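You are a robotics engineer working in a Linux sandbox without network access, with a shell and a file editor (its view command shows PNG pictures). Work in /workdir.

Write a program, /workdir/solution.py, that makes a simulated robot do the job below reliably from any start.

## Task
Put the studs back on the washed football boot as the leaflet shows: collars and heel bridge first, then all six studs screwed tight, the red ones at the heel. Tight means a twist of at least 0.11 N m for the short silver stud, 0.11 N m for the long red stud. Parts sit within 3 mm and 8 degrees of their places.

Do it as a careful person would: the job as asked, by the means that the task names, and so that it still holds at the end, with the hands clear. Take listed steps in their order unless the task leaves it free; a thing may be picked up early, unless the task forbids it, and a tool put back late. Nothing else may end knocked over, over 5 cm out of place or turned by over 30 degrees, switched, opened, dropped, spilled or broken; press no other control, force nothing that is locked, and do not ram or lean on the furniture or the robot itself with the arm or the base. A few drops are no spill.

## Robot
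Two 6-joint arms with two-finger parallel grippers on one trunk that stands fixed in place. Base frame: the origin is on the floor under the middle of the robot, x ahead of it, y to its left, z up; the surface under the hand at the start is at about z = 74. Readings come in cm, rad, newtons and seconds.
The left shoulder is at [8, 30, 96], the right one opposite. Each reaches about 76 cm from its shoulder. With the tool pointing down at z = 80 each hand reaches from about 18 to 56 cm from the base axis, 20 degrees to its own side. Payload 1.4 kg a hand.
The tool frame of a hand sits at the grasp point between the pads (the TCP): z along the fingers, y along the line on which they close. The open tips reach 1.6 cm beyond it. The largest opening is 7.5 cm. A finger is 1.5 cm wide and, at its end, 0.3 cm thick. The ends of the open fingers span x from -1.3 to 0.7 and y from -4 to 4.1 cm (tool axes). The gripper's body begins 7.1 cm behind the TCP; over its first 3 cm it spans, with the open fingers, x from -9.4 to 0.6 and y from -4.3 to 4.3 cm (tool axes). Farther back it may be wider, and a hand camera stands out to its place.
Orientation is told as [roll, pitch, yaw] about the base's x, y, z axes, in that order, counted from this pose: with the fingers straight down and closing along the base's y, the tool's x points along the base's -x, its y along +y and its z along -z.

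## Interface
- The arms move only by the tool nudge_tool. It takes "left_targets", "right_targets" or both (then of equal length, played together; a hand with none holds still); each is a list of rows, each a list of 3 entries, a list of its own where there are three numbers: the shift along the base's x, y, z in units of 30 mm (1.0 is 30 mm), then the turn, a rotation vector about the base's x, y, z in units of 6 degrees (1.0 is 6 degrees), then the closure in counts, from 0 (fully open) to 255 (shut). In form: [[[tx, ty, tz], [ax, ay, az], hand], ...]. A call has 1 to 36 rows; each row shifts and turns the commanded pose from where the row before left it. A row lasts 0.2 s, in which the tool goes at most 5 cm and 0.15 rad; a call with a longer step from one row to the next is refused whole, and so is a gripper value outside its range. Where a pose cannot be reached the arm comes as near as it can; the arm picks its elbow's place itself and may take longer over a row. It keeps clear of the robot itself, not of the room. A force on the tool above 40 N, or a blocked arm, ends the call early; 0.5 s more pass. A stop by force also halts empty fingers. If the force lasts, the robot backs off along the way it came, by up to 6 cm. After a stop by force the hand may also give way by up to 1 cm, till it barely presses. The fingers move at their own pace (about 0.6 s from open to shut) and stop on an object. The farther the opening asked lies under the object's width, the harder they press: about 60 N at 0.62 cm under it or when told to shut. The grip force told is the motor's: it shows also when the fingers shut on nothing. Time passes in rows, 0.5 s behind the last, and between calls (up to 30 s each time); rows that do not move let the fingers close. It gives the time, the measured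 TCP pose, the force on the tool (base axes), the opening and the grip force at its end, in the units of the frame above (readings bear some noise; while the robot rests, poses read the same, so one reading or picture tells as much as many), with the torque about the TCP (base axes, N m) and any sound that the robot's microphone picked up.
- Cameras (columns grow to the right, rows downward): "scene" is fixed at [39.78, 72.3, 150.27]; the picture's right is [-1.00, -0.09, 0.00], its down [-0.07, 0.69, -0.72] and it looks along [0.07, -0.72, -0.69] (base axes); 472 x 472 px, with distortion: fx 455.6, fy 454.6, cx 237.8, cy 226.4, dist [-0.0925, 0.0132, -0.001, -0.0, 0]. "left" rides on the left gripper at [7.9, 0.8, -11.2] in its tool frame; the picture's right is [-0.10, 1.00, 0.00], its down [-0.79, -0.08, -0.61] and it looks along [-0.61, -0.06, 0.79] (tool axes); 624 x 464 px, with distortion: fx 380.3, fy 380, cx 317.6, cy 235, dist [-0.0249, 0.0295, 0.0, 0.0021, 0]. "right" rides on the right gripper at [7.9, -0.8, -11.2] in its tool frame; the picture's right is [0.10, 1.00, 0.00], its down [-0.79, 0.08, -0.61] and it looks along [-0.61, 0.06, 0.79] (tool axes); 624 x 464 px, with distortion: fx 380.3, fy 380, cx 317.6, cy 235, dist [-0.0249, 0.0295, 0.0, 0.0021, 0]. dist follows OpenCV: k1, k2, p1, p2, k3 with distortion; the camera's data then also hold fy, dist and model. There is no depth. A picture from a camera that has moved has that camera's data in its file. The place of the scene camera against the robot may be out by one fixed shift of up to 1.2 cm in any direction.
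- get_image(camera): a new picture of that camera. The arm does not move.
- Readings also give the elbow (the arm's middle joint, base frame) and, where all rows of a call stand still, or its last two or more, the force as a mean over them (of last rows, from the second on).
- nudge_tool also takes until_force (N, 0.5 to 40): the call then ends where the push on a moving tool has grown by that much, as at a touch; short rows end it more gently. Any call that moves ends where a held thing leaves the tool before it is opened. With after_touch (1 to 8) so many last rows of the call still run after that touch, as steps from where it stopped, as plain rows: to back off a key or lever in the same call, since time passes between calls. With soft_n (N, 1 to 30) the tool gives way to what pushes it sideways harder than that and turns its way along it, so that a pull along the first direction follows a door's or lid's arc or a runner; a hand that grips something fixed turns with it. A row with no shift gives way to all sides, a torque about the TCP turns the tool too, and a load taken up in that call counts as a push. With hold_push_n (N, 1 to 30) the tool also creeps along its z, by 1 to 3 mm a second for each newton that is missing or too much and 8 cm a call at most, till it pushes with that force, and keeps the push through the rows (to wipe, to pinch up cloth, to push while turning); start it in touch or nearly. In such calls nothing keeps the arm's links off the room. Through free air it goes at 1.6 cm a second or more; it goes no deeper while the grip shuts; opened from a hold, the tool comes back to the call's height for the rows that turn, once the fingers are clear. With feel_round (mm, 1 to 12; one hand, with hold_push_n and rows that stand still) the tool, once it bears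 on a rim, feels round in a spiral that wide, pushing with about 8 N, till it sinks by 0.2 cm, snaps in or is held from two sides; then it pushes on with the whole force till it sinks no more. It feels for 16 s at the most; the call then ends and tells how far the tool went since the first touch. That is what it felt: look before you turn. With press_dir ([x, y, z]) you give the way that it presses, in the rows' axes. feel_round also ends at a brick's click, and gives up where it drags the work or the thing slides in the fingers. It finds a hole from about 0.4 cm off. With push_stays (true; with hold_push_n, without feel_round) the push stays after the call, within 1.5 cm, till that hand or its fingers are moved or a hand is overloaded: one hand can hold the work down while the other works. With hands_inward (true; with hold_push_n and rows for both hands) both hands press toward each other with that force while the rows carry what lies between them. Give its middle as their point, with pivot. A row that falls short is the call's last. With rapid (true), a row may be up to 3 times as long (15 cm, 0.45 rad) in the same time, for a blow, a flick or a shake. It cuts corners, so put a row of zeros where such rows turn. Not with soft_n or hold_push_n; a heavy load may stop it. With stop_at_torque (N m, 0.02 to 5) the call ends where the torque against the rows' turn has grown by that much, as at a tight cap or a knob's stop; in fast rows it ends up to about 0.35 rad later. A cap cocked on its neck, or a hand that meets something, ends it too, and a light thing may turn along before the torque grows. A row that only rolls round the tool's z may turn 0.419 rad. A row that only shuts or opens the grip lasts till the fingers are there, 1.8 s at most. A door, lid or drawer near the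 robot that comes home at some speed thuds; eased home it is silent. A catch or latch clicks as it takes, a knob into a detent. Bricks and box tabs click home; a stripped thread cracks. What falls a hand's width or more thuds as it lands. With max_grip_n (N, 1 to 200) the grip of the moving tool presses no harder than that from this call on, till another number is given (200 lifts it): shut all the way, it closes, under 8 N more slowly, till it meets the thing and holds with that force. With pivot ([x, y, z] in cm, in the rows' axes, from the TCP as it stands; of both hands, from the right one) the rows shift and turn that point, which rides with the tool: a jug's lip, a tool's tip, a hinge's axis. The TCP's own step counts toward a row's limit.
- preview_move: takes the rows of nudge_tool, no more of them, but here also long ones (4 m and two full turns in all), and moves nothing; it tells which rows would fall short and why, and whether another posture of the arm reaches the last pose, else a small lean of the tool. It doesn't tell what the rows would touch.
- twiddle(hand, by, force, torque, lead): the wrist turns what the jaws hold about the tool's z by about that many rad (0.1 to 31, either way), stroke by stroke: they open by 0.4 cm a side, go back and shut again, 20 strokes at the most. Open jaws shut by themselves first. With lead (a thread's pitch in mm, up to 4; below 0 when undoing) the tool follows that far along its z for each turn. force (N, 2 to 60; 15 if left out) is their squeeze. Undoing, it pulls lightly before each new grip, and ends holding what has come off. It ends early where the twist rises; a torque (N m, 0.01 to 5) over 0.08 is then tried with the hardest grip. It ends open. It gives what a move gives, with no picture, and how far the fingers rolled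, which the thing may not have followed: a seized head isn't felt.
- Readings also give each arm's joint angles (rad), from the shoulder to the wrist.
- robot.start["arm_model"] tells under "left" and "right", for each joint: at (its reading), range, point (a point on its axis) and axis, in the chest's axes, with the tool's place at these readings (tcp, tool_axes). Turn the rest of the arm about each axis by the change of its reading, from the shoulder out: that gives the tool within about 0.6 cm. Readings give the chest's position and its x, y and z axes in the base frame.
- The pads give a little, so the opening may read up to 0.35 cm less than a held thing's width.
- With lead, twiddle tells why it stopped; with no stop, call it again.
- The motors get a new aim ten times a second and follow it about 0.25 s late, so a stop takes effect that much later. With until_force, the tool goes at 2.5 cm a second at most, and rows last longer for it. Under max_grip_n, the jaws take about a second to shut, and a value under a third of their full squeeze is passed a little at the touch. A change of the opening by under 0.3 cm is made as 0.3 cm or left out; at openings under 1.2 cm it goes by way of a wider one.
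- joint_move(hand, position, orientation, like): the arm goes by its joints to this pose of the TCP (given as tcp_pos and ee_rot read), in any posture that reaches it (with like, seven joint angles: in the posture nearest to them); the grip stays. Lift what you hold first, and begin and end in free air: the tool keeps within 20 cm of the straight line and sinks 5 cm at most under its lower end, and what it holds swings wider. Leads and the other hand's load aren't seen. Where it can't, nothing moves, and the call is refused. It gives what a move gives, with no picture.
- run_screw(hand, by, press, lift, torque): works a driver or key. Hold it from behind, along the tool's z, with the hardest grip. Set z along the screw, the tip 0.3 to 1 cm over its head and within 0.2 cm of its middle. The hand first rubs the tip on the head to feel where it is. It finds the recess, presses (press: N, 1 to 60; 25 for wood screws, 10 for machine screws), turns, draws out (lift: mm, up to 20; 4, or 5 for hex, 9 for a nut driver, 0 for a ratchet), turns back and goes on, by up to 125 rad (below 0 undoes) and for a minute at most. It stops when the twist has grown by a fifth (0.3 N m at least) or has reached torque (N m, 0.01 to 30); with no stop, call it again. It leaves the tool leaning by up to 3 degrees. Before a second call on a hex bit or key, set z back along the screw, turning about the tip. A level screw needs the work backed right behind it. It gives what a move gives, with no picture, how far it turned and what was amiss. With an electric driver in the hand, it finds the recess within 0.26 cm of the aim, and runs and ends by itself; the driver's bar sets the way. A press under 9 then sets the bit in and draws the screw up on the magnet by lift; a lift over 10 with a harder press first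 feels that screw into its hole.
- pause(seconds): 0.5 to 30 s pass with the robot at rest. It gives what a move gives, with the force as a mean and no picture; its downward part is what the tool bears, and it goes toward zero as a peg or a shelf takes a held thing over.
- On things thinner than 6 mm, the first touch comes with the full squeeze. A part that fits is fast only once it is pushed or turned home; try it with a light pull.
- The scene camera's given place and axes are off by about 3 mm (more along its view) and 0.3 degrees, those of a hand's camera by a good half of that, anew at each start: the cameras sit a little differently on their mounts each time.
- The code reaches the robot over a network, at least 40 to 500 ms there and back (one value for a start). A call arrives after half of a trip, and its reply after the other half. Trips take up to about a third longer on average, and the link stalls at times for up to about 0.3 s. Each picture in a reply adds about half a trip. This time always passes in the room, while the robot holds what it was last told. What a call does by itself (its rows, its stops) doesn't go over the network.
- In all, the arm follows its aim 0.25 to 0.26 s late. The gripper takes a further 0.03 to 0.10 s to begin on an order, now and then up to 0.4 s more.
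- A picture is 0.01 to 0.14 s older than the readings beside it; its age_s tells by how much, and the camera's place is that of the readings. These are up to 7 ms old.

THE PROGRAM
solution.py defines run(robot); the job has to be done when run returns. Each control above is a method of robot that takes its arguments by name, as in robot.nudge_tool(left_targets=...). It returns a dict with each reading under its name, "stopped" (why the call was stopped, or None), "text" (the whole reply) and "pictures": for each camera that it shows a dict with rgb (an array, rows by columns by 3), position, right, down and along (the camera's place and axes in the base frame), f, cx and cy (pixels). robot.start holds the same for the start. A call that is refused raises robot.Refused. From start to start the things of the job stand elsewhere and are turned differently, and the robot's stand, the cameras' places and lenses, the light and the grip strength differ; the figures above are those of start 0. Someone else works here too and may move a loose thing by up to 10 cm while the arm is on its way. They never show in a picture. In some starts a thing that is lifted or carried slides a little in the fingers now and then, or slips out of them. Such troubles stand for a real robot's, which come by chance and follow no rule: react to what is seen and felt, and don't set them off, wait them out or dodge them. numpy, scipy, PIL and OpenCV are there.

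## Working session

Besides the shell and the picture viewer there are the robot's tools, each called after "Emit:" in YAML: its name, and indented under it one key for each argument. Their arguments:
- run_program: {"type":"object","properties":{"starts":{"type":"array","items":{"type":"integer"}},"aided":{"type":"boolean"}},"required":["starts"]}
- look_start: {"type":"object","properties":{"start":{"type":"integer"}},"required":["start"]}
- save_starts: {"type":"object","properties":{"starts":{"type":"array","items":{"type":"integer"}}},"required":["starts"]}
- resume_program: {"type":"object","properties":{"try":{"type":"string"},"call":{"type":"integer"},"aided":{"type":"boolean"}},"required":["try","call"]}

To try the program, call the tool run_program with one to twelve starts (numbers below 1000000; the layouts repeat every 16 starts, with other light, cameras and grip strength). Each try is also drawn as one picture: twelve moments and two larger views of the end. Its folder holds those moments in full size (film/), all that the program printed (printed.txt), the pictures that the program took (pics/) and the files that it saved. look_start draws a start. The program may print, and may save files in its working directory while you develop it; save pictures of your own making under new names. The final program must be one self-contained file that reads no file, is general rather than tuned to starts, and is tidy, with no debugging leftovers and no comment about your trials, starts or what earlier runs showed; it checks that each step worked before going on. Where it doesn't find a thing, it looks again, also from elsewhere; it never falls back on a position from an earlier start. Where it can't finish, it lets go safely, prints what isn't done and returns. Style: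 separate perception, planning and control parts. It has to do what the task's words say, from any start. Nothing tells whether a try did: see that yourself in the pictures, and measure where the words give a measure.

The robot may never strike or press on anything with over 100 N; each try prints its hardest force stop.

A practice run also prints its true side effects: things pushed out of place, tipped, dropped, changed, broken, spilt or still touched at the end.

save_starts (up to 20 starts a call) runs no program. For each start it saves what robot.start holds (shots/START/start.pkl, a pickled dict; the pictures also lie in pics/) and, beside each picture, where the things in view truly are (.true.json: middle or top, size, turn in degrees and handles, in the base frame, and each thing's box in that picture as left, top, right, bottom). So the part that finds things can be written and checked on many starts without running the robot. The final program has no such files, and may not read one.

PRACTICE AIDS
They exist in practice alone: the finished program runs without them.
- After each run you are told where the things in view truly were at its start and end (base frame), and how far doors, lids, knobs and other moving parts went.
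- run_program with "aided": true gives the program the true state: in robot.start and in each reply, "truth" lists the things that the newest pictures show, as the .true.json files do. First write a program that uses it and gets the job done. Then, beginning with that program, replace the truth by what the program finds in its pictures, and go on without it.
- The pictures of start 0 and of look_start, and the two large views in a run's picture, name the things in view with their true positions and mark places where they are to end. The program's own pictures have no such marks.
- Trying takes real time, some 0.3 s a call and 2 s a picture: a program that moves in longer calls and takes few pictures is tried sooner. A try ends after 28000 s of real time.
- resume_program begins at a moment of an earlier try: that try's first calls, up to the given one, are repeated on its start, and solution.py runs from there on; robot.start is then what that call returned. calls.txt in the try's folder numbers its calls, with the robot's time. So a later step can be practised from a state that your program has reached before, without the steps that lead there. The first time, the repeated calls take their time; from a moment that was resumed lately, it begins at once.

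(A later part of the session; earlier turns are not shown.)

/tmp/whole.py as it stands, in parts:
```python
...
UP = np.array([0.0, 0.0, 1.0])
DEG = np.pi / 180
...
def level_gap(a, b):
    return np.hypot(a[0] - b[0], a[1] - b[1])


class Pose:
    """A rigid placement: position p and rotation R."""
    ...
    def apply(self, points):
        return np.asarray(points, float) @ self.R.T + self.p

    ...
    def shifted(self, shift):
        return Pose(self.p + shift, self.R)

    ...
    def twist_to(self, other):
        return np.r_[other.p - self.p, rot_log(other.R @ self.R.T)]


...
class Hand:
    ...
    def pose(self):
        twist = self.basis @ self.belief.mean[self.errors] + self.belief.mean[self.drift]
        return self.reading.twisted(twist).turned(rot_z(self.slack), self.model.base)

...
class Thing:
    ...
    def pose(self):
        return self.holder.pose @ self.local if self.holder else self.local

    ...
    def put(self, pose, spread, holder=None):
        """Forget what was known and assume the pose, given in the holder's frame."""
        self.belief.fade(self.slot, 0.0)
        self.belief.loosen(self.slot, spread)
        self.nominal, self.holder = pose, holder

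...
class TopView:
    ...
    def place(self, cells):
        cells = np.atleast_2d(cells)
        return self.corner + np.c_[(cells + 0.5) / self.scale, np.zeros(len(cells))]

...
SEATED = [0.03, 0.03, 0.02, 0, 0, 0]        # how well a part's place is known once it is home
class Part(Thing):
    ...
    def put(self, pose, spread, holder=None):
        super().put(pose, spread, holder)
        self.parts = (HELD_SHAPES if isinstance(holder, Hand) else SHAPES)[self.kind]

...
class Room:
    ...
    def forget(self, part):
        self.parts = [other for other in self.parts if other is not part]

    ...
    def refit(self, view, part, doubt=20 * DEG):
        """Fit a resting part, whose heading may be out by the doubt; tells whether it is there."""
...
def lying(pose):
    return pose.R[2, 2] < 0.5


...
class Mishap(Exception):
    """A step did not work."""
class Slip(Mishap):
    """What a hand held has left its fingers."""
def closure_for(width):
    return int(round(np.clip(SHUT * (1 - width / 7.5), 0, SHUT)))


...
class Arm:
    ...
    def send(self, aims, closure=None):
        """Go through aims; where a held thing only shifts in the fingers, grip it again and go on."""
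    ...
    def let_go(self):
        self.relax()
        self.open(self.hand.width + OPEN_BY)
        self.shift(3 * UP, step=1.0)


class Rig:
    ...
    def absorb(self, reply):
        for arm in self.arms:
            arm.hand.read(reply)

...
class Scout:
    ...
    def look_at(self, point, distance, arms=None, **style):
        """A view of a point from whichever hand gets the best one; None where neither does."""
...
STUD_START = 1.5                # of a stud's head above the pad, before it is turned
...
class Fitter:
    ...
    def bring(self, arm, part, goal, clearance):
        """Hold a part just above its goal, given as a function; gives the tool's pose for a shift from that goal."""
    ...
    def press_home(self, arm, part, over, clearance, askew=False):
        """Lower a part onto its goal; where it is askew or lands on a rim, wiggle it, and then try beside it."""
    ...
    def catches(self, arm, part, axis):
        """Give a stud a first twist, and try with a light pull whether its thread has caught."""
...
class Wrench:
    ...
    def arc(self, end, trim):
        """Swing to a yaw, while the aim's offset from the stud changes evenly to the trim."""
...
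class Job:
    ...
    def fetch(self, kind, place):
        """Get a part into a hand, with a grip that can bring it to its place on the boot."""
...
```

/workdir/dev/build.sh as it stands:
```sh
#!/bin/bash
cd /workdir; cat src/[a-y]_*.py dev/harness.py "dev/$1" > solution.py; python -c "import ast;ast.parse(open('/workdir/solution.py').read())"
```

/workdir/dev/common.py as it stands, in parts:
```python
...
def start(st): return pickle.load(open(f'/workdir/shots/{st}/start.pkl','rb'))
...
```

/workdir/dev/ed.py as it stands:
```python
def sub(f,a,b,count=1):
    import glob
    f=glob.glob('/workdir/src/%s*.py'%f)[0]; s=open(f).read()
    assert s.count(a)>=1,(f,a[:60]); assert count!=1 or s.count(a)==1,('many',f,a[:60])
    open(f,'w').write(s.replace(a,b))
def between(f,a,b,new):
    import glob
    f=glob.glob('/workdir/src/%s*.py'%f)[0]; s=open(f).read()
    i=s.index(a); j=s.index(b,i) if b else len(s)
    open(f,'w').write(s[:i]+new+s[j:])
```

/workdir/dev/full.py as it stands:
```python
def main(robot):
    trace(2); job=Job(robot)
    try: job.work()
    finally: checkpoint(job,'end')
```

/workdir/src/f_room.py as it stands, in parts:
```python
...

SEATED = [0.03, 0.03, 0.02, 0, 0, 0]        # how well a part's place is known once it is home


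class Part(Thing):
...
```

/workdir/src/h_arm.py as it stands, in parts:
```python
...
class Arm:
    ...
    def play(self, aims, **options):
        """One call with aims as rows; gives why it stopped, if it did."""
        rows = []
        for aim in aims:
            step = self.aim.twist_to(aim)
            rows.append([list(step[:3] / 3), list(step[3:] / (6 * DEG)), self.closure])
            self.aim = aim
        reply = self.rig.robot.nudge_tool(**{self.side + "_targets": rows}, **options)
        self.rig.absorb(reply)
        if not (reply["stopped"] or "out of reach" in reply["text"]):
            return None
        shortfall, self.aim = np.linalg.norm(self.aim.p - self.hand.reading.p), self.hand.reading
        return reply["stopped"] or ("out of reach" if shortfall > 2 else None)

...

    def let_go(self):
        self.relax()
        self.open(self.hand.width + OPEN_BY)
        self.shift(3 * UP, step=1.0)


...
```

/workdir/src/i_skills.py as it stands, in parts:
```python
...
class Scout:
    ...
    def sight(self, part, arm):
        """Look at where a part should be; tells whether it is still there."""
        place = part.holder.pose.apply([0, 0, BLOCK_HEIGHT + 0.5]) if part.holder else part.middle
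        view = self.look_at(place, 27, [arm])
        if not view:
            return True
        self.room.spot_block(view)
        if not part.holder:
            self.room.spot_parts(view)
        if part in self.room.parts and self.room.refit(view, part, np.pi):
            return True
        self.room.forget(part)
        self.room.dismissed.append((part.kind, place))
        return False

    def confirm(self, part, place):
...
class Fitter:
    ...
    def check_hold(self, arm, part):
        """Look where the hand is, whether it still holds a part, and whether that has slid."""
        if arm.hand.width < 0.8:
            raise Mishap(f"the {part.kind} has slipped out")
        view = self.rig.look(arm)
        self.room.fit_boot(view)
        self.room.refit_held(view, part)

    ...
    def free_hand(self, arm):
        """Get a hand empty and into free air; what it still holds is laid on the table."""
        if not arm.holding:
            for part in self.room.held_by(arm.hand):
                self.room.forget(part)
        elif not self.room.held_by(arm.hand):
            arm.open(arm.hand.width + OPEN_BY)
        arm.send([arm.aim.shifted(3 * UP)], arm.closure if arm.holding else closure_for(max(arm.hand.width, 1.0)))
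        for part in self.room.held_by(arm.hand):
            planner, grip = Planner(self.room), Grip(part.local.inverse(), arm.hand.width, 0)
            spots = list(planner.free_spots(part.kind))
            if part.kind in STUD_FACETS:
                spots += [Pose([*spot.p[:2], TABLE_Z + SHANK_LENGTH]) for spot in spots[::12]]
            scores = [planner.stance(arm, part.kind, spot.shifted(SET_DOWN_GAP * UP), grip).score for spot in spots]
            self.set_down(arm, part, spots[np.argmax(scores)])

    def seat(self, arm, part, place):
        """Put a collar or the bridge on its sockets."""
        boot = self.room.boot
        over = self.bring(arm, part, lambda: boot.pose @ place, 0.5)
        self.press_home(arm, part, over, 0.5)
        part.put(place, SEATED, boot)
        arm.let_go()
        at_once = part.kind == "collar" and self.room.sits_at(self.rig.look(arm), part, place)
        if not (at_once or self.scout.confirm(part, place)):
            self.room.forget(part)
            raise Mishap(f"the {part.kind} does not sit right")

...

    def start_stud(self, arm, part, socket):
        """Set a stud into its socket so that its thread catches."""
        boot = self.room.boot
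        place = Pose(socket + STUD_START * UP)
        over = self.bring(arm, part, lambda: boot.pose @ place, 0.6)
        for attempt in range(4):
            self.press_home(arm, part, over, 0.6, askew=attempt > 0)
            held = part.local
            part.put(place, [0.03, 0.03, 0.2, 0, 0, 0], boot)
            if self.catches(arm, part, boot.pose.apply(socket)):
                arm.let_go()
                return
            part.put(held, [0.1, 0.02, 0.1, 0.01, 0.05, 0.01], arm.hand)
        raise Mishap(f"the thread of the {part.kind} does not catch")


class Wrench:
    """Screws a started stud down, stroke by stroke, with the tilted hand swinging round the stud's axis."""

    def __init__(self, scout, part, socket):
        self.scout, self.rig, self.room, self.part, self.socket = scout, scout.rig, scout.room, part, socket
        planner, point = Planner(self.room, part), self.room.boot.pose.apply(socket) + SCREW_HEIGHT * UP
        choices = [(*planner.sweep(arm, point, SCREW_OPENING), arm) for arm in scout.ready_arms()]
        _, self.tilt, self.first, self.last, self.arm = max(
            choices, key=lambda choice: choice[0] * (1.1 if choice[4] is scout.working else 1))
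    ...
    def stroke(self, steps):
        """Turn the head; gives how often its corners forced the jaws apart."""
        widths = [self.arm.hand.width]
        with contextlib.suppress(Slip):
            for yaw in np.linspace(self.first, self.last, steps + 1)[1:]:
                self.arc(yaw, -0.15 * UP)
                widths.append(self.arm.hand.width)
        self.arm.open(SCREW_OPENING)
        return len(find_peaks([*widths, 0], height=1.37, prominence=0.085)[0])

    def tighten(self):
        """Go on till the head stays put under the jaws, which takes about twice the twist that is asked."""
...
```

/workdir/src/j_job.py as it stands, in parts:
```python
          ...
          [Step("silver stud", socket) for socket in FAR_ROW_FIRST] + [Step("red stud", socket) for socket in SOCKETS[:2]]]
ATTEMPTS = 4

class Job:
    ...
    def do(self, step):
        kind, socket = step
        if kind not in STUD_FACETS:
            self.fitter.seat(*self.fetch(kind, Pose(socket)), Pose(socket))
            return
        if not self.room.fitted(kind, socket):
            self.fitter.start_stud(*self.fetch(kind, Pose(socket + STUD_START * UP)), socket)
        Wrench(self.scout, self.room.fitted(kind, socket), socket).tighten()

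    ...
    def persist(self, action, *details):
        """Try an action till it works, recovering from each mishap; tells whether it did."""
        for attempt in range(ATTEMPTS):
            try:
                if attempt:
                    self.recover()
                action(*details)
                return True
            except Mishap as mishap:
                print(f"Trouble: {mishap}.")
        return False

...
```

View /workdir/pics/m.png

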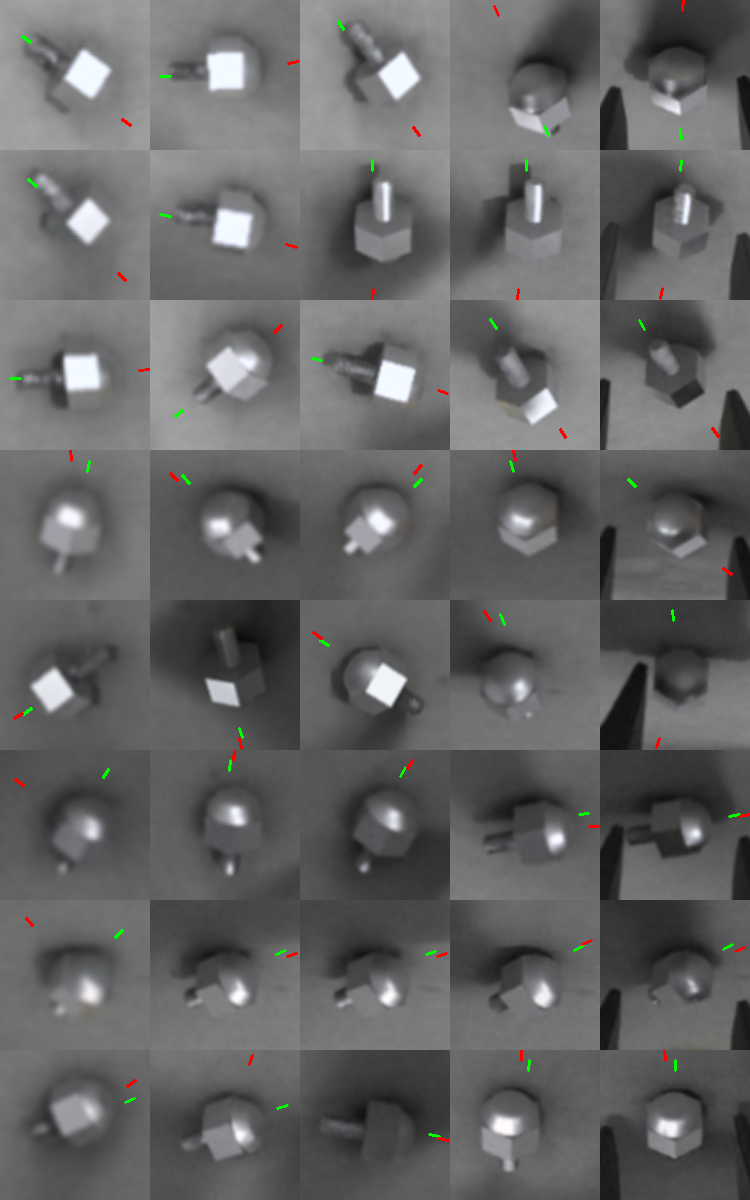

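```bash
cd /workdir/dev; cat > /tmp/e.py <<'E'
from ed import *
sub('i','''        if part in self.room.parts and self.room.refit(view, part, np.pi):
            return True
        self.room.forget(part)
        self.room.dismissed.append((part.kind, place))
        return False
''','''        if not (part in self.room.parts and self.room.refit(view, part, np.pi)):
            self.room.forget(part)
            self.room.dismissed.append((part.kind, place))
            return False
        closer = lying(part.pose) and self.look_at(part.middle, 18, [arm])
        if closer:
            self.room.refit(closer, part, np.pi)
        return True
''')
sub('i','''            raise Mishap(f"the {part.kind} has slipped out")''','''            raise Slip(f"the {part.kind} has slipped out")''')
sub('i','''    def seat(self, arm, part, place):
        """Put a collar or the bridge on its sockets."""
        boot = self.room.boot
        over = self.bring(arm, part, lambda: boot.pose @ place, 0.5)
        self.press_home(arm, part, over, 0.5)
        part.put(place, SEATED, boot)
''','''    @contextlib.contextmanager
    def may_drop_in(self, part, place):
        """Go on where a part slips out right over its place; the next check tells whether it has landed there."""
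        try:
            yield
        except Slip:
            if level_gap(part.pose.p, self.room.boot.pose.apply(place.p)) > 1:
                raise

    def seat(self, arm, part, place):
        """Put a collar or the bridge on its sockets."""
        boot = self.room.boot
        with self.may_drop_in(part, place):
            self.press_home(arm, part, self.bring(arm, part, lambda: boot.pose @ place, 0.5), 0.5)
        part.put(place, SEATED, boot)
''')
between('i','''    def start_stud(self''','''class Wrench''','''    def engage(self, arm, part, place):
        """Set a stud into its socket so that its thread catches."""
        boot = self.room.boot
        over = self.bring(arm, part, lambda: boot.pose @ place, 0.6)
        for attempt in range(4):
            self.press_home(arm, part, over, 0.6, askew=attempt > 0)
            held = part.local
            part.put(place, STARTED, boot)
            if self.catches(arm, part, boot.pose.apply(place.p)):
                return
            part.put(held, [0.1, 0.02, 0.1, 0.01, 0.05, 0.01], arm.hand)
        raise Mishap(f"the thread of the {part.kind} does not catch")

    def start_stud(self, arm, part, place):
        with self.may_drop_in(part, place):
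            self.engage(arm, part, place)
        part.put(place, STARTED, self.room.boot)
        arm.let_go()


''')
sub('f','''SEATED = [0.03, 0.03, 0.02, 0, 0, 0]        # how well a part's place is known once it is home
''','''SEATED = [0.03, 0.03, 0.02, 0, 0, 0]        # how well a part's place is known once it is home
STARTED = [0.03, 0.03, 0.2, 0, 0, 0]        # and a stud's while it is being screwed down
''')
sub('j','''            self.fitter.start_stud(*self.fetch(kind, Pose(socket + STUD_START * UP)), socket)
''','''            place = Pose(socket + STUD_START * UP)
            self.fitter.start_stud(*self.fetch(kind, place), place)
''')
sub('j','ATTEMPTS = 4','ATTEMPTS = 6')
sub('j','except Mishap as mishap:','except (Mishap, self.rig.robot.Refused) as mishap:')
sub('h','''        rows = []
        for aim in aims:
            step = self.aim.twist_to(aim)
            rows.append([list(step[:3] / 3), list(step[3:] / (6 * DEG)), self.closure])
            self.aim = aim
        reply = self.rig.robot.nudge_tool(**{self.side + "_targets": rows}, **options)
        self.rig.absorb(reply)
''','''        steps = [start.twist_to(end) for start, end in zip([self.aim, *aims], aims)]
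        rows = [[list(step[:3] / 3), list(step[3:] / (6 * DEG)), self.closure] for step in steps]
        reply = self.rig.robot.nudge_tool(**{self.side + "_targets": rows}, **options)
        self.rig.absorb(reply)
        self.aim = aims[-1]
''')
E
PYTHONPATH=. python /tmp/e.py; ./build.sh full.py; cat steps.py mm.py | head -60; python steps.py 031_107 1030-1060 2>&1 | cut -c1-200 | head -50; grep -n -B12 -A6 MISHAP ../runs/031_start107/trace.txt | cut -c1-250
```

```text
from common import *
d,log=loadlog(sys.argv[1]); lo,hi=map(int,sys.argv[2].split('-')); aim={s:reading_pose(log[0][2],s) for s in SIDES}; prev=dict(aim)
for n,(name,kw,r) in enumerate(log):
    if name!='nudge_tool':
        if lo<=n<=hi: print(n,name,[(t['name'].split()[-1],t['centre'],t['yaw'],t['tilt']) for t in (r or {}).get('truth') or [] if len(sys.argv)>3 and sys.argv[3] in t['name'] and t['centre'][2]>80])
        continue
    s='left' if 'left_targets' in kw else 'right'; a0=aim[s]
    for row in kw[s+'_targets']: aim[s]=aim[s].twisted(np.r_[np.array(row[0])*3,np.array(row[1])*6*DEG])
    p=reading_pose(r,s); Z=rot_z(-(bearing(p.R[:,1])-np.pi/2))
    if lo<=n<=hi: print(n,s[0],len(kw[s+'_targets']),'cmd',Z@(aim[s].p-a0.p),'moved',Z@(p.p-prev[s].p),'lag',Z@(p.p-aim[s].p),'rotlag',np.round(Z@aim[s].twist_to(p)[3:]/DEG,1),'F',np.round(Z@np.array(r[s+'_force']),1),'w',r[s+'_gripper_width'],r['stopped'] or '')
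    prev[s]=p
    if r['stopped']: aim[s]=p
import sys,glob,os,numpy as np,cv2
# usage: mm.py cols scale run:n[,n|a-b] ...   (env CROP)
cols,scale=int(sys.argv[1]),float(sys.argv[2]); ims=[]
for arg in sys.argv[3:]:
    run,ns=arg.split(':'); d=(glob.glob('/workdir/runs/%s'%run.replace('_','_start')) or glob.glob('/workdir/runs/%s*'%run))[0]; files=sorted(glob.glob(d+'/fit_*.jpg'))
    for a in ns.split(','):
        lo,hi=(map(int,a.split('-')) if '-' in a else (int(a),int(a)))
        for f in files:
            if lo<=int(f[-8:-4])<=hi:
                im=cv2.imread(f)
                if os.environ.get('CROP'): x0,y0,x1,y1=map(int,os.environ['CROP'].split(',')); im=im[y0:y1,x0:x1]
                im=cv2.resize(im,None,fx=scale,fy=scale,interpolation=cv2.INTER_AREA if scale<1 else cv2.INTER_CUBIC); cv2.putText(im,run[4:]+':'+str(int(f[-8:-4])),(4,18),0,.55,(0,255,255),2); ims.append(im)
h=max(i.shape[0] for i in ims);w=max(i.shape[1] for i in ims); M=np.zeros(((len(ims)+cols-1)//cols*h,cols*w,3),np.uint8)
for k,i in enumerate(ims): M[k//cols*h:k//cols*h+i.shape[0],k%cols*w:k%cols*w+i.shape[1]]=i
cv2.imwrite('/workdir/pics/m.png',M)
1030 r 16 cmd [-2.43 -1.64 -0.4 ] moved [-2.72 -1.5  -0.35] lag [-0.04 -0.1  -0.02] rotlag [ 0.1 -0.3 -0.1] F [-2.  11.9 -1.9] w 2.9 
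1031 get_image []
1032 r 1 cmd [0. 0. 0.] moved [ 0.03 -0.05 -0.14] lag [-0.   -0.14 -0.16] rotlag [ 0.4 -0.3 -0.1] F [-0.5  3.1  0.2] w 1.47 
1033 r 3 cmd [ 0.13  0.53 -0.05] moved [-0.14  0.66  0.07] lag [-0.22 -0.   -0.03] rotlag [ 1.6 -0.1  0.1] F [-0.4 -1.2  1.4] w 1.3 
1034 r 3 cmd [0.07 0.37 0.01] moved [-0.08  0.42  0.04] lag [-0.35 -0.02 -0.01] rotlag [1.  0.7 0.6] F [-0.4 -3.3  3.3] w 1.28 
1035 r 3 cmd [ 0.06  0.38 -0.02] moved [-0.95  0.19 -0.25] lag [-1.33 -0.34 -0.23] rotlag [ 0.2  3.3 -0.4] F [ 0.4 -0.3 -0.5] w 0.0 stopped in row 3 (right hand): the held thing left the tool; the com
1036 r 1 cmd [0. 0. 0.] moved [ 0.07 -0.01  0.06] lag [ 0.07 -0.01  0.06] rotlag [ 0.1 -0.3  0.1] F [0.4 0.3 0.4] w 0.0 
1037 r 1 cmd [-0.  0.  0.] moved [0.16 0.   0.1 ] lag [ 0.23 -0.01  0.16] rotlag [ 0.1 -0.6  0.1] F [0.4 0.5 1.5] w 2.9 
1038 r 8 cmd [ 0.08 -1.77  0.33] moved [ 0.24 -1.77  0.43] lag [ 0.26 -0.21  0.26] rotlag [-0.1 -0.9  0.1] F [-1.4 10.7 -2.3] w 2.9 
1039 r 2 cmd [-0.23  0.14 -0.25] moved [-0.14  0.11 -0.52] lag [ 0.35 -0.24 -0.02] rotlag [ 0.2 -1.1  0.2] F [-1.1  9.8 -1.9] w 2.9 
1040 r 1 cmd [-0.08  0.02  0.27] moved [-0.17  0.1   0.34] lag [ 0.25 -0.16  0.06] rotlag [ 0.6 -1.   0.3] F [-0.7 12.1 -2.5] w 2.9 
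1041 r 1 cmd [0. 0. 0.] moved [-0.33 -0.29  0.66] lag [-0.07 -0.45  0.72] rotlag [-0.4 -0.9 -0.4] F [-0.4 -2.   2.8] w 0.0 
1042 r 1 cmd [0. 0. 0.] moved [ 0.13 -0.06  0.03] lag [ 0.06 -0.51  0.75] rotlag [-0.8 -1.1 -0.2] F [-0.4 -0.2  0.5] w 2.9 
1043 get_image []
1044 r 4 cmd [ 0.68  0.51 -0.81] moved [ 0.87  0.47 -1.07] lag [ 0.24 -0.55  0.49] rotlag [-0.7 -1.6  0.3] F [-2.8  9.9 -1.5] w 2.9 
1045 r 2 cmd [-0.56 -0.05  0.26] moved [-0.41  0.28  0.23] lag [ 0.38 -0.22  0.46] rotlag [ 0.1 -1.3  0.2] F [-0.4  5.3 -1. ] w 2.9 
1046 r 1 cmd [-0.11 -0.26  0.  ] moved [-0.16 -0.17  0.02] lag [ 0.33 -0.14  0.48] rotlag [-0.  -1.2  0.4] F [-0.4  1.4 -0.3] w 2.9 
1047 r 1 cmd [0. 0. 0.] moved [ 0.04 -0.37 -0.04] lag [ 0.37 -0.51  0.44] rotlag [-0.8 -1.5  0.2] F [ 0.7  1.5 -0.1] w 1.47 
1048 r 3 cmd [0.54 0.28 0.45] moved [-0.03  0.56  0.07] lag [-0.05 -0.08  0.05] rotlag [ 1.1 -0.9 -0.1] F [ 0.  -1.4  0.3] w 1.33 
1049 r 3 cmd [0.06 0.33 0.01] moved [0.03 0.4  0.04] lag [-0.05 -0.02  0.09] rotlag [ 0.  -0.3  0.9] F [ 3.3 -4.   2.7] w 1.33 
1050 r 3 cmd [ 0.06  0.36 -0.02] moved [-0.38  0.49  0.23] lag [-0.48  0.09  0.34] rotlag [0.  0.7 0.3] F [-6.4  0.1  3.5] w 0.95 
1051 r 3 cmd [ 0.05  0.37 -0.08] moved [-0.1   1.12 -0.07] lag [-0.63  0.68  0.35] rotlag [0.1 0.1 1.7] F [-0.1  0.7  0. ] w 0.0 stopped in row 3 (right hand): the held thing left the tool; the comman
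1052 r 1 cmd [0. 0. 0.] moved [ 0.    0.   -0.01] lag [ 0.    0.   -0.01] rotlag [ 0.   0.  -0.1] F [0.1 0.4 0.1] w 0.0 
1053 r 1 cmd [-0.  0.  0.] moved [-0.1   1.25  0.17] lag [-0.1   1.25  0.16] rotlag [ 1.5 -0.3  1.5] F [-0.3  2.1  0.5] w 2.89 
1054 r 12 cmd [-1.95 -1.46 -0.32] moved [-2.55  0.22 -0.13] lag [0.59 2.05 0.35] rotlag [ 5.  -1.4  0.5] F [-1.6 12.8 -0.9] w 2.87 
1055 r 4 cmd [-0.44 -2.22 -0.24] moved [-0.09 -0.26  0.05] lag [0.96 4.01 0.64] rotlag [10.1 -1.6  1.2] F [ 1.1 -4.3  6.2] w 2.83 
1056 r 2 cmd [0.65 2.81 0.45] moved [ 0.12  0.32 -0.08] lag [0.4  1.53 0.11] rotlag [ 4.3 -1.6  0.8] F [ 0.4 -3.7  1.2] w 2.87 
1057 r 2 cmd [-0.  0.  3.] moved [-0.14 -1.11  2.82] lag [ 0.24  0.42 -0.07] rotlag [ 1.4 -0.7  0. ] F [ 1.3 -3.2 -0.4] w 2.9 
1058 r 31 cmd [ 25.94 -53.91   4.06] moved [ 26.55 -53.51   4.23] lag [0.21 0.12 0.11] rotlag [ 0.  -0.4  0.1] F [4.4 0.7 2.6] w 2.9 
1059 get_image []
1060 l 25 cmd [39.37 29.48 -4.29] moved [39.33 29.42 -4.19] lag [-0.29  0.02  0.05] rotlag [0.1 0.6 0.4] F [-0.5  2.4  1.6] w 2.9 
127-152  fit co1.00 | co1.00 | co1.00 | co1.00
128-152 seated [46.51 -6.47 89.43] ([46.6, -6.0, 89.8], 20.0, 0)
129-152 CHECKPOINT Step(kind='bridge', socket=array([0., 0., 0.])) t=235
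130-152 choose 0.92 left bridge [68.29 27.69 74.  ] grip [69.1  27.53 75.83] y-192 t40 to [49.93  6.3  89.43]
131-152  route l 2 [59.02 27.29 84.72] y-2 t30
132-155  fit br0.81 br0.65
133-155  refit True bridge [68.21 27.64 74.  ] h-192
134-155 choose 0.92 left bridge [68.21 27.64 74.  ] grip [69.02 27.47 75.83] y-192 t40 to [49.94  6.3  89.42]
135-155  route l 1 [67.39 27.81 79.33] y-12 t40
136-157  fit 
137-157  fit 
138-157  refit False bridge [68.21 27.64 74.  ] h-192
139:157 MISHAP the bridge is not where it was  
140-158  route l 1 [ 17.47  46.38 100.  ] y55 t4
141-160  fit br1.00 br1.00 | co1.00 | co1.00 | co1.00 | co1.00
142-160  fit wo1.00
143-160 study [49.94  6.3  89.42] leaf 0.99 [ 48.12 -25.31  74.  ] [('sil', 44, -23), ('sil', 48, -23), ('sil', 48, -28), ('red', 53, -23), ('red', 53, -28), ('sil', 44, -28), ('bri', 63, 35)]
144-160 CHECKPOINT Step(kind='bridge', socket=array([0., 0., 0.])) t=251
145-160 choose 0.95 left bridge [62.76 34.82 74.  ] grip [63.38 34.64 75.89] y-196 t33 to [49.94  6.3  89.42]
--
327-784 started ([52.0, 6.8, 91.1], 5.0, 0)
328-784 sweep left 0.94 [ 33.    32.71 -87.29]
329-784 sweep right 0.51 [40.   68.44  8.44]
330-784  route r 2 [ 17.47 -46.38 100.  ] y-55 t4
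331-786  route l 1 [51.8   6.81 95.66] y-87 t33
332-789  fit re0.80 | co1.00 | co1.00 | co0.93 | br0.94 br0.82
333-791  fit re0.83 | br0.84 br0.61
334-793  fit re0.74 | br0.92 br0.69
335-820  fit re0.46 | br0.91 br0.69
336-845  fit br0.83 br0.70
337-880  fit br0.56 br0.69
338-896  STOP stopped in row 3 (left hand): the held thing left the tool; the comman l p [51.87  5.39 92.79] lag [0. 0. 0.] F [ 0.6 -0.3 -0.2] w 0.0
339:897 MISHAP the left hand is empty |871 z-0.0 1.28 1.28 1.29 1.29 1.29 1.29 1.29 |881 z-0.3 1.30 1.30 1.31 1.31 1.32 1.46 1.42 |890 z-0.0 1.41 1.31 1.46 1.43 1.30 1.40 
340-899 tight ([52.0, 6.8, 90.6], -42.0, 0) strokes 0  ::  
341-899 CHECKPOINT Step(kind='red stud', socket=array([-2.,  0.,  0.])) t=1774
342-899 choose 0.90 right red stud [ 52.32 -22.82  75.96] grip [ 51.36 -22.83  77.63] y1 t53 to [47.83  6.34 90.81]
343-899  route l 1 [ 17.47  46.38 100.  ] y55 t4
344-901  route r 1 [ 42.53 -24.89  89.29] y7 t10
345-903  fit wo0.98
--
364-931  agree 0.45
365-931  fit re0.95
366-937 started ([48.0, 6.8, 91.1], -80.0, 0)
367-937 sweep left 0.94 [ 33.    30.51 -89.49]
368-937 sweep right 0.91 [ 52.   100.99 -19.01]
369-937  route r 1 [46.94  6.65 95.48] y-19 t52
370-939  fit re0.60 | re1.00 | co0.93 | co1.00 | co0.67 | br0.92 br0.84
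371-941  fit re0.54 | re0.96 | br0.73 br0.57
372-943  fit re0.74 | re0.92 | br0.62 br0.64
373-970  fit re0.92 | br0.53
374-995  fit re0.88 | br0.75
375-1027  STOP stopped in row 3 (right hand): the held thing left the tool; the comma r p [45.99  6.83 92.69] lag [0. 0. 0.] F [ 0.2  2.3 -0.2] w 0.0
376:1028 MISHAP the right hand is empty 1.28 |1000 z+0.1 1.29 1.29 |1004 z+0.1 1.29 1.28 |1008 z-0.1 1.29 1.29 |1012 z+0.0 1.28 1.28 1.28 1.28 1.28 1.28 1.28 |1021 z-0.0 1.29 1.28 1.28 1.28 1.29 1.33 
377-1031  fit re0.88 | br0.70
378-1035  STOP stopped in row 3 (right hand): the held thing left the tool; the comma r p [46.42  4.48 91.66] lag [0. 0. 0.] F [ 0.5  0.1 -0.5] w 0.0
379:1036 MISHAP the right hand is empty |1032 z-0.2 1.47 1.30 1.28 
380-1041  shut r p [48.32  5.07 92.72] lag [0.46 0.01 0.72] F [2.  0.  2.8] w 0.0
381-1043  fit re0.92 | br0.56
382-1051  STOP stopped in row 3 (right hand): the held thing left the tool; the comma r p [46.23  6.29 92.19] lag [0. 0. 0.] F [-0.4  0.6  0. ] w 0.0
383:1052 MISHAP the right hand is empty |1047 z-0.1 1.47 1.33 1.33 0.95 
384:1056 MISHAP something is in the way of the right hand  
385-1057  route r 1 [ 17.47 -46.38 100.  ] y-55 t4
386-1059  fit re1.00 | co0.91 | co1.00 | co1.00 | co0.91 | br0.96 br0.86
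387-1059  fit wo0.37
388-1059 study [49.83  6.32 89.3 ] leaf 0.98 [ 47.7  -25.23  74.  ] []
389-1059 CHECKPOINT Step(kind='red stud', socket=array([-2.,  0.,  0.])) t=2109
390-1059 sweep left 0.94 [ 33.    30.51 -89.49]
```

```bash
cd /workdir/runs; for d in 030* 031*; do echo $d $(grep -c "hand is empty" $d/trace.txt) $(grep MISHAP $d/trace.txt | grep -v "hand is empty" | sed 's/.*MISHAP //' | cut -c1-45 | tr '\n' ';'); done; grep -h -A8 -B8 "MISHAP" 031_start97/trace.txt | cut -c1-170 | head -70
```

```text
030_start100 2 the left arm stopped: stopped in row 1 (left ;
030_start101 0
030_start102 5
030_start103 1 the collar is not where it was ;
030_start105 20 the collar is not where it was ;
030_start96 2
030_start97 1 the left arm stopped: stopped in row 2 (left ;the left arm stopped: stopped in row 2 (left ;the left arm stopped: stopped in row 6 (left ;the left arm stopped: stopped in row 6 (left ;something is in the way of the right hand ;something is in the way of the right hand ;something is in the way of the right hand ;the silver stud is not where it was ;
030_start99 1
031_start106 4
031_start107 4 the bridge is not where it was ;something is in the way of the right hand ;
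031_start108 1
031_start109 6 the collar is not where it was ;
031_start111 0
031_start113 2 the silver stud is not where it was ;
031_start126 0 the fingers missed the silver stud ;
031_start97 2 the bridge is not where it was ;something is in the way of the right hand ;something is in the way of the right hand ;
162  route l 3 [64.91 35.42 82.93] y6 t40
166  fit br0.78 br0.70
166  refit True bridge [75.54 37.97 74.  ] h-160
166 choose 0.67 left bridge [75.54 37.97 74.  ] grip [78.29 38.75 75.71] y-175 t50 to [33.79  0.88 74.  ]
166  route l 1 [72.78 37.2  79.21] y5 t50
168  fit 
168  fit br0.46
168  refit False bridge [75.54 37.97 74.  ] h-160
168 MISHAP the bridge is not where it was  
169  route l 1 [ 17.47  46.38 100.  ] y55 t4
171  fit br1.00 br1.00 | co1.00 | co1.00 | co1.00 | co1.00
171  fit wo0.94
171 study [48.73 21.91 89.5 ] leaf 0.97 [ 44.1  -15.49  74.  ] [('sil', 40, -19), ('sil', 44, -13), ('sil', 45, -18), ('red', 48, -12), ('red', 49, -17), ('sil', 49, -6),
171 CHECKPOINT Step(kind='bridge', socket=array([0., 0., 0.])) t=246
171 choose 0.93 left bridge [70.04 34.88 74.  ] grip [70.95 35.17 75.78] y-162 t45 to [48.73 21.91 89.5 ]
171  route l 1 [60.85 33.41 84.7 ] y4 t30
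173  fit br0.83 br0.66
--
539  route l 1 [47.05  3.59 95.62] y-93 t33
541  fit co0.96 | co0.93
543  fit co0.88 | co0.88 | co1.00 | co0.71 | br0.81 br0.70
546  fit co0.57 | co0.82 | co1.00 | co0.93 | br0.59 br0.65
573  fit co1.00 | co1.00 | br0.64 br0.47
598  fit co1.00 | co1.00 | br0.68 br0.45
633  fit co1.00 | co0.93 | br0.56 br0.66
638  STOP stopped in row 3 (left hand): the held thing left the tool; the comman l p [47.8   2.68 92.77] lag [0. 0. 0.] F [ 0.5  0.4 -0.3] w 0.06
639 MISHAP the left hand is empty |611 z-0.1 1.27 1.27 |615 z-0.1 1.27 1.27 1.30 1.27 1.27 1.27 1.27 |624 z-0.0 1.27 1.30 1.27 1.30 1.30 1.33 1.33 |634 z-0.0 1.33 1.46 1.
651 tight ([48.0, 3.0, 90.3], -89.0, 0) strokes 1 +0.0 :: |643 z+0.0 1.33 1.46 1.40 1.30 1.46 1.43 1.30 
651 CHECKPOINT Step(kind='silver stud', socket=array([ -3.3, -12.8,   0. ])) t=1111
651 choose 0.48 right silver stud [49.25 -5.65 74.67] grip [49.34 -5.92 75.83] y-268 t40 to [33.91 12.56 74.67]
651  route l 1 [ 17.47  46.38 100.  ] y55 t4
652  route r 1 [42.64 -8.03 86.36] y30 t20
654  refit True silver stud [48.68 -5.57 74.67] h71
654 choose 0.41 right silver stud [48.68 -5.57 74.67] grip [48.72 -5.86 75.83] y83 t40 to [33.9  12.57 74.67]
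654  route r 2 [48.72 -5.86 79.33] y83 t40
657  refit True silver stud [48.73 -5.57 74.67] h59
661 MISHAP something is in the way of the right hand  
662  route r 1 [ 17.47 -46.38 100.  ] y-55 t4
664  fit co0.89 | co1.00 | co1.00 | co1.00 | br0.76 br0.81
664  fit wo0.68
664 study [48.86 21.97 89.25] leaf 0.97 [ 43.7  -15.09  74.  ] [('red', 48, -12), ('red', 49, -16), ('sil', 49, -5)]
664 CHECKPOINT Step(kind='silver stud', socket=array([ -3.3, -12.8,   0. ])) t=1145
664 choose 0.33 right silver stud [48.95 -5.43 74.67] grip [48.91 -5.7  75.83] y81 t40 to [33.87 12.6  74.67]
664  route r 1 [42.36 -7.86 86.36] y30 t20
666  refit True silver stud [48.61 -5.55 74.67] h72
666 choose 0.45 right silver stud [48.61 -5.55 74.67] grip [48.66 -5.84 75.83] y84 t40 to [33.87 12.6  74.67]
666  route r 2 [48.66 -5.84 79.33] y84 t40
669  refit True silver stud [48.67 -5.52 74.67] h60
674 MISHAP something is in the way of the right hand  
675  route r 1 [ 17.47 -46.38 100.  ] y-55 t4
677  fit co0.89 | co1.00 | co1.00 | co1.00 | br0.76 br0.81
677  fit wo0.68
677 study [48.84 21.98 89.26] leaf 0.97 [ 43.65 -15.07  74.  ] [('red', 48, -12), ('red', 49, -16), ('sil', 49, -5)]
677 CHECKPOINT Step(kind='silver stud', socket=array([ -3.3, -12.8,   0. ])) t=1174
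677 choose 0.36 right silver stud [48.94 -5.43 74.67] grip [48.9  -5.7  75.83] y82 t40 to [33.84 12.61 74.67]
677  route r 1 [42.33 -7.86 86.36] y30 t20
679  refit True silver stud [48.85 -5.61 74.67] h58
--
883  route l 1 [50.61 22.4  95.64] y-70 t33
885  fit re0.86 | co1.00 | co0.92 | co0.94 | br0.79 br0.89
887  fit re0.94 | br0.89 br0.72
889  fit re0.80 | br0.90 br0.78
917  fit br0.88 br0.76
942  fit br0.78 br0.73
977  fit br0.77 br0.59
982  STOP stopped in row 3 (left hand): the held thing left the tool; the comman l p [51.6  21.63 92.68] lag [0. 0. 0.] F [-6.2  0.2 -1.1] w 0.0
983 MISHAP the left hand is empty |955 z-0.2 1.30 1.30 |959 z-0.0 1.27 1.27 1.27 1.27 1.27 1.27 1.27 |968 z-0.2 1.30 1.27 1.27 1.27 1.27 1.30 1.40 |978 z-0.0 1.43 1.46 1.
997 tight ([52.0, 21.8, 90.6], 4.0, 0) strokes 1 -0.2 :: |989 z-0.2 1.43 1.46 1.33 1.40 1.46 1.33 1.40 
997 CHECKPOINT Step(kind='red stud', socket=array([-2.,  0.,  0.])) t=1772
997 choose 0.97 left red stud [ 48.35 -16.33  75.98] grip [ 47.72 -16.45  77.81] y11 t40 to [46.72 21.98 90.76]
```

```bash
cd /workdir/runs; grep -h "MISHAP\|tight\|sweep" 030_start105/trace.txt | cut -c1-210 | head -50;  grep -h "MISHAP\|tight" 031_start109/trace.txt 031_start106/trace.txt | cut -c1-250
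```

```text
24 MISHAP the collar is not where it was  
287 sweep left 0.63 [ 52.    20.55 -84.45]
287 sweep right 0.82 [ 52.    81.51 -23.49]
383 MISHAP the right hand is empty |344 z-0.2 1.40 1.30 |348 z-0.2 1.40 1.27 |353 z+0.1 1.30 1.27 |357 z-0.0 1.40 1.27 |361 z-0.1 1.43 1.27 |365 z-0.1 1.27 1.27 |369 z-0.2 1.40 1.30 |373 z+0.0 1.33 1.30 |378 z-
388 MISHAP the right hand is empty |386 z-0.1 1.33 
393 MISHAP the right hand is empty |391 z-0.2 1.35 
398 MISHAP the right hand is empty |396 z-0.2 1.30 
406 MISHAP the right hand is empty |404 z+0.2 1.27 
411 MISHAP the right hand is empty |409 z-0.0 1.30 
417 MISHAP the right hand is empty |415 z-0.1 1.30 
422 MISHAP the right hand is empty |420 z-0.1 1.30 
427 MISHAP the right hand is empty |425 z-0.1 1.30 
432 MISHAP the right hand is empty |430 z-0.1 1.30 
437 MISHAP the right hand is empty |435 z-0.0 1.30 
442 MISHAP the right hand is empty |440 z+0.1 1.30 
449 MISHAP the right hand is empty |446 z-0.2 1.30 1.40 
456 MISHAP the right hand is empty |453 z-0.3 1.30 1.30 
462 MISHAP the right hand is empty |459 z+0.0 1.38 1.30 
468 MISHAP the right hand is empty |465 z-0.1 1.38 1.27 
474 MISHAP the right hand is empty |471 z-0.1 1.38 1.27 
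482 MISHAP the right hand is empty |478 z-0.2 1.43 1.30 1.38 
491 MISHAP the right hand is empty |487 z-0.1 1.43 1.30 1.40 
493 tight ([57.4, -2.0, 90.3], -57.0, 0) strokes 0  ::  
532 sweep left 0.83 [ 46.    25.89 -79.11]
532 sweep right 0.51 [46.   63.73  3.73]
631 tight ([57.8, 4.0, 90.3], -69.0, 0) strokes 20 +0.4 -0.0 +0.0 -0.0 +0.1 +0.1 -0.1 +0.1 +0.1 -0.1 -0.0 +0.0 -0.1 -0.1 -0.1 +0.1 +0.1 -0.1 -0.1 -0.1 :: |595 z-0.1 1.38 1.30 |599 z-0.1 1.40 1.27 |603 z+0.1 1.3
666 sweep left 0.91 [ 52.    25.77 -94.23]
666 sweep right 0.92 [ 46.    91.37 -28.63]
772 tight ([53.0, -2.0, 90.3], -101.0, 0) strokes 19 -0.0 -0.0 +0.1 -0.1 -0.1 +0.0 +0.1 -0.0 -0.1 -0.1 -0.0 -0.2 +0.0 +0.0 +0.0 +0.1 -0.1 -0.1 -0.1 :: 1.27 |745 z-0.1 1.27 1.27 1.27 1.27 1.27 1.27 1.27 |754 z-0
806 sweep left 0.94 [ 33.   30.4 -89.6]
806 sweep right 0.90 [ 58.    97.31 -22.69]
905 MISHAP the left hand is empty |877 z-0.0 1.27 1.27 |881 z-0.0 1.27 1.27 1.27 1.27 1.27 1.27 1.27 |890 z+0.1 1.27 1.27 1.27 1.27 1.30 1.38 1.48 |900 z+0.1 1.48 1.35 1.35 1.46 
907 tight ([51.6, 4.0, 90.3], -59.0, 0) strokes 0  ::  
944 sweep left 0.94 [ 33.    45.72 -74.28]
944 sweep right 0.02 [58.   58.13 28.13]
1049 tight ([57.0, 16.8, 90.6], 2.0, 0) strokes 19 +0.1 -0.1 -0.1 -0.1 -0.1 -0.2 -0.1 -0.1 -0.1 -0.1 -0.1 -0.2 -0.1 +0.0 -0.1 -0.1 +0.2 -0.1 -0.1 :: 1.27 |1022 z+0.2 1.27 1.27 1.27 1.27 1.27 1.27 1.27 |1031 z-0
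1090 sweep left 0.94 [ 33.    44.49 -75.51]
1090 sweep right 0.40 [58.   60.52 15.52]
1192 tight ([53.0, 16.8, 90.6], 9.0, 0) strokes 19 -0.2 -0.2 -0.1 -0.2 -0.1 -0.1 -0.1 -0.1 +0.0 -0.2 -0.2 -0.0 +0.0 -0.0 -0.2 -0.0 -0.0 -0.1 -0.1 :: 1.30 |1165 z-0.0 1.27 1.27 1.27 1.27 1.27 1.27 1.27 |1174 z-0
128 MISHAP the collar is not where it was  
349 tight ([57.4, -12.0, 90.3], -7.0, 0) strokes 19 -0.2 -0.2 -0.2 -0.1 +0.0 +0.0 +0.2 +0.0 +0.1 -0.1 -0.1 -0.1 -0.0 -0.2 -0.0 -0.1 -0.2 -0.1 -0.0 :: 1.28 |322 z-0.2 1.28 1.28 1.28 1.28 1.28 1.28 1.28 |331 z-0.1 1.28 1.28 1.28 1.28 1.30 1.39 1.46 |34
482 MISHAP the right hand is empty 1.28 |454 z+0.1 1.28 1.28 |458 z-0.1 1.28 1.28 |462 z-0.0 1.28 1.28 |466 z+0.1 1.28 1.28 1.28 1.28 1.28 1.28 1.28 |475 z+0.1 1.28 1.28 1.28 1.28 1.30 1.33 
490 MISHAP the right hand is empty |486 z-0.1 1.48 1.31 1.33 
511 tight ([57.9, -6.0, 90.3], -89.0, 0) strokes 2 -0.2 -0.1 :: |494 z-0.2 1.48 1.37 1.37 1.40 1.46 1.40 1.33 |503 z-0.1 1.33 1.46 1.40 1.33 1.46 1.40 1.31 
648 tight ([53.0, -12.0, 90.3], -70.0, 0) strokes 19 -0.1 -0.1 +0.1 -0.0 +0.0 -0.0 +0.1 -0.1 +0.0 +0.1 -0.0 +0.1 -0.2 +0.0 -0.0 -0.1 -0.1 -0.1 -0.2 :: 1.28 |621 z-0.1 1.28 1.28 1.28 1.28 1.28 1.28 1.28 |630 z-0.1 1.28 1.28 1.28 1.28 1.30 1.35 1.48 |6
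781 MISHAP the right hand is empty |753 z-0.1 1.28 1.28 |757 z-0.0 1.28 1.28 1.28 1.28 1.28 1.28 1.28 |766 z-0.1 1.28 1.28 1.28 1.28 1.30 1.31 1.31 |776 z+0.1 1.33 1.46 1.39 1.30 
793 tight ([51.7, -6.0, 90.3], -88.0, 0) strokes 1 +0.0 :: |785 z+0.0 1.31 1.46 1.42 1.31 1.46 1.42 1.30 
932 MISHAP the left hand is empty 1.28 |905 z-0.1 1.28 1.28 |909 z+0.2 1.28 1.28 1.28 1.28 1.28 1.28 1.28 |918 z-0.1 1.28 1.28 1.28 1.28 1.28 1.28 1.28 |928 z+0.2 1.30 1.30 1.39 
942 MISHAP the left hand is empty |937 z+0.1 1.46 1.28 1.35 0.88 
952 MISHAP the left hand is empty |947 z-0.1 1.46 1.28 1.37 0.92 
954 tight ([57.0, 6.8, 90.6], 10.0, 0) strokes 0  ::  
1097 tight ([53.0, 6.8, 90.6], 8.0, 0) strokes 19 +0.2 +0.4 +0.0 -0.0 -0.1 +0.0 +0.2 -0.2 -0.1 +0.1 -0.0 +0.1 -0.0 +0.0 -0.1 +0.0 -0.2 -0.1 -0.0 :: 1.28 |1070 z-0.2 1.28 1.30 1.28 1.28 1.28 1.28 1.28 |1079 z-0.1 1.28 1.28 1.28 1.28 1.28 1.28 1.28 |10
371 tight ([57.4, -12.0, 90.3], -65.0, 0) strokes 19 -0.1 -0.1 -0.1 -0.1 -0.0 -0.0 -0.1 -0.0 +0.0 +0.1 +0.1 +0.0 +0.0 -0.0 -0.1 -0.1 -0.1 -0.1 +0.0 :: 1.29 |344 z-0.1 1.29 1.29 1.29 1.29 1.29 1.29 1.29 |353 z-0.1 1.29 1.29 1.29 1.29 1.29 1.45 1.45 |3
512 MISHAP the right hand is empty |483 z-0.0 1.29 1.29 |487 z-0.0 1.29 1.29 1.29 1.29 1.29 1.29 1.29 |497 z-0.1 1.29 1.29 1.29 1.29 1.29 1.29 1.39 |507 z-0.0 1.45 1.45 1.29 1.42 
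514 tight ([57.9, -6.0, 90.3], -135.0, 0) strokes 0  ::  
645 MISHAP the right hand is empty |617 z-0.0 1.29 1.29 |621 z+0.0 1.29 1.29 1.29 1.29 1.29 1.29 1.29 |630 z-0.1 1.29 1.29 1.29 1.29 1.29 1.35 1.39 |640 z+0.1 1.39 1.49 1.35 1.39 
647 tight ([53.0, -12.0, 90.3], -147.0, 0) strokes 0  ::  
798 tight ([51.7, -6.0, 90.3], -96.0, 0) strokes 19 -0.0 +0.0 +0.0 +0.1 +0.1 -0.0 -0.0 -0.0 +0.0 -0.0 -0.0 +0.1 +0.1 +0.0 +0.1 -0.0 -0.0 +0.0 -0.1 :: 1.29 |771 z-0.0 1.29 1.29 1.29 1.29 1.29 1.29 1.29 |780 z+0.0 1.29 1.29 1.29 1.32 1.42 1.45 1.29 |79
940 MISHAP the left hand is empty 1.29 1.29 1.29 1.29 |918 z-0.1 1.29 1.29 1.29 1.29 1.29 1.29 1.29 |928 z-0.1 1.29 1.29 1.29 1.39 1.45 1.45 1.29 |937 z-0.1 1.29 1.42 
942 tight ([57.0, 6.8, 90.6], -84.0, 0) strokes 0  ::  
1084 MISHAP the left hand is empty |1056 z+0.0 1.29 1.29 |1060 z-0.1 1.29 1.29 1.29 1.29 1.29 1.29 1.29 |1069 z-0.1 1.29 1.29 1.29 1.29 1.29 1.29 1.32 |1079 z-0.1 1.32 1.45 1.42 1.29 
1096 tight ([53.0, 6.8, 90.6], -82.0, 0) strokes 1 -0.1 :: |1088 z-0.1 1.32 1.45 1.42 1.29 1.45 1.42 1.32 
```

```bash
cd /workdir/dev; cat > /tmp/e.py <<'E'
from ed import *
sub('h','''    def let_go(self):''','''    def rise(self):
        """Get clear of whatever is round the fingers, without spreading them or losing what they hold."""
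        self.send([self.aim.shifted(3 * UP)], self.closure if self.holding else closure_for(max(self.hand.width, 1.0)))

    def let_go(self):''')
sub('i','''        arm.send([arm.aim.shifted(3 * UP)], arm.closure if arm.holding else closure_for(max(arm.hand.width, 1.0)))
''','''        arm.rise()
''')
sub('i','''        with contextlib.suppress(Slip):
            for yaw in np.linspace(self.first, self.last, steps + 1)[1:]:
                self.arc(yaw, -0.15 * UP)
                widths.append(self.arm.hand.width)
''','''        try:
            for yaw in np.linspace(self.first, self.last, steps + 1)[1:]:
                self.arc(yaw, -0.15 * UP)
                widths.append(self.arm.hand.width)
        except Slip:
            self.arm.rise()
''')
E
PYTHONPATH=. python /tmp/e.py; sed -i 's/_wrap(Fitter,.start_stud.,after=lambda r,f,arm,part,socket/_wrap(Fitter,"start_stud",after=lambda r,f,arm,part,place/' harness.py; ./build.sh full.py; rm -rf /tmp/src_041; cp -r ../src /tmp/src_041
```

```text
(no output)
```

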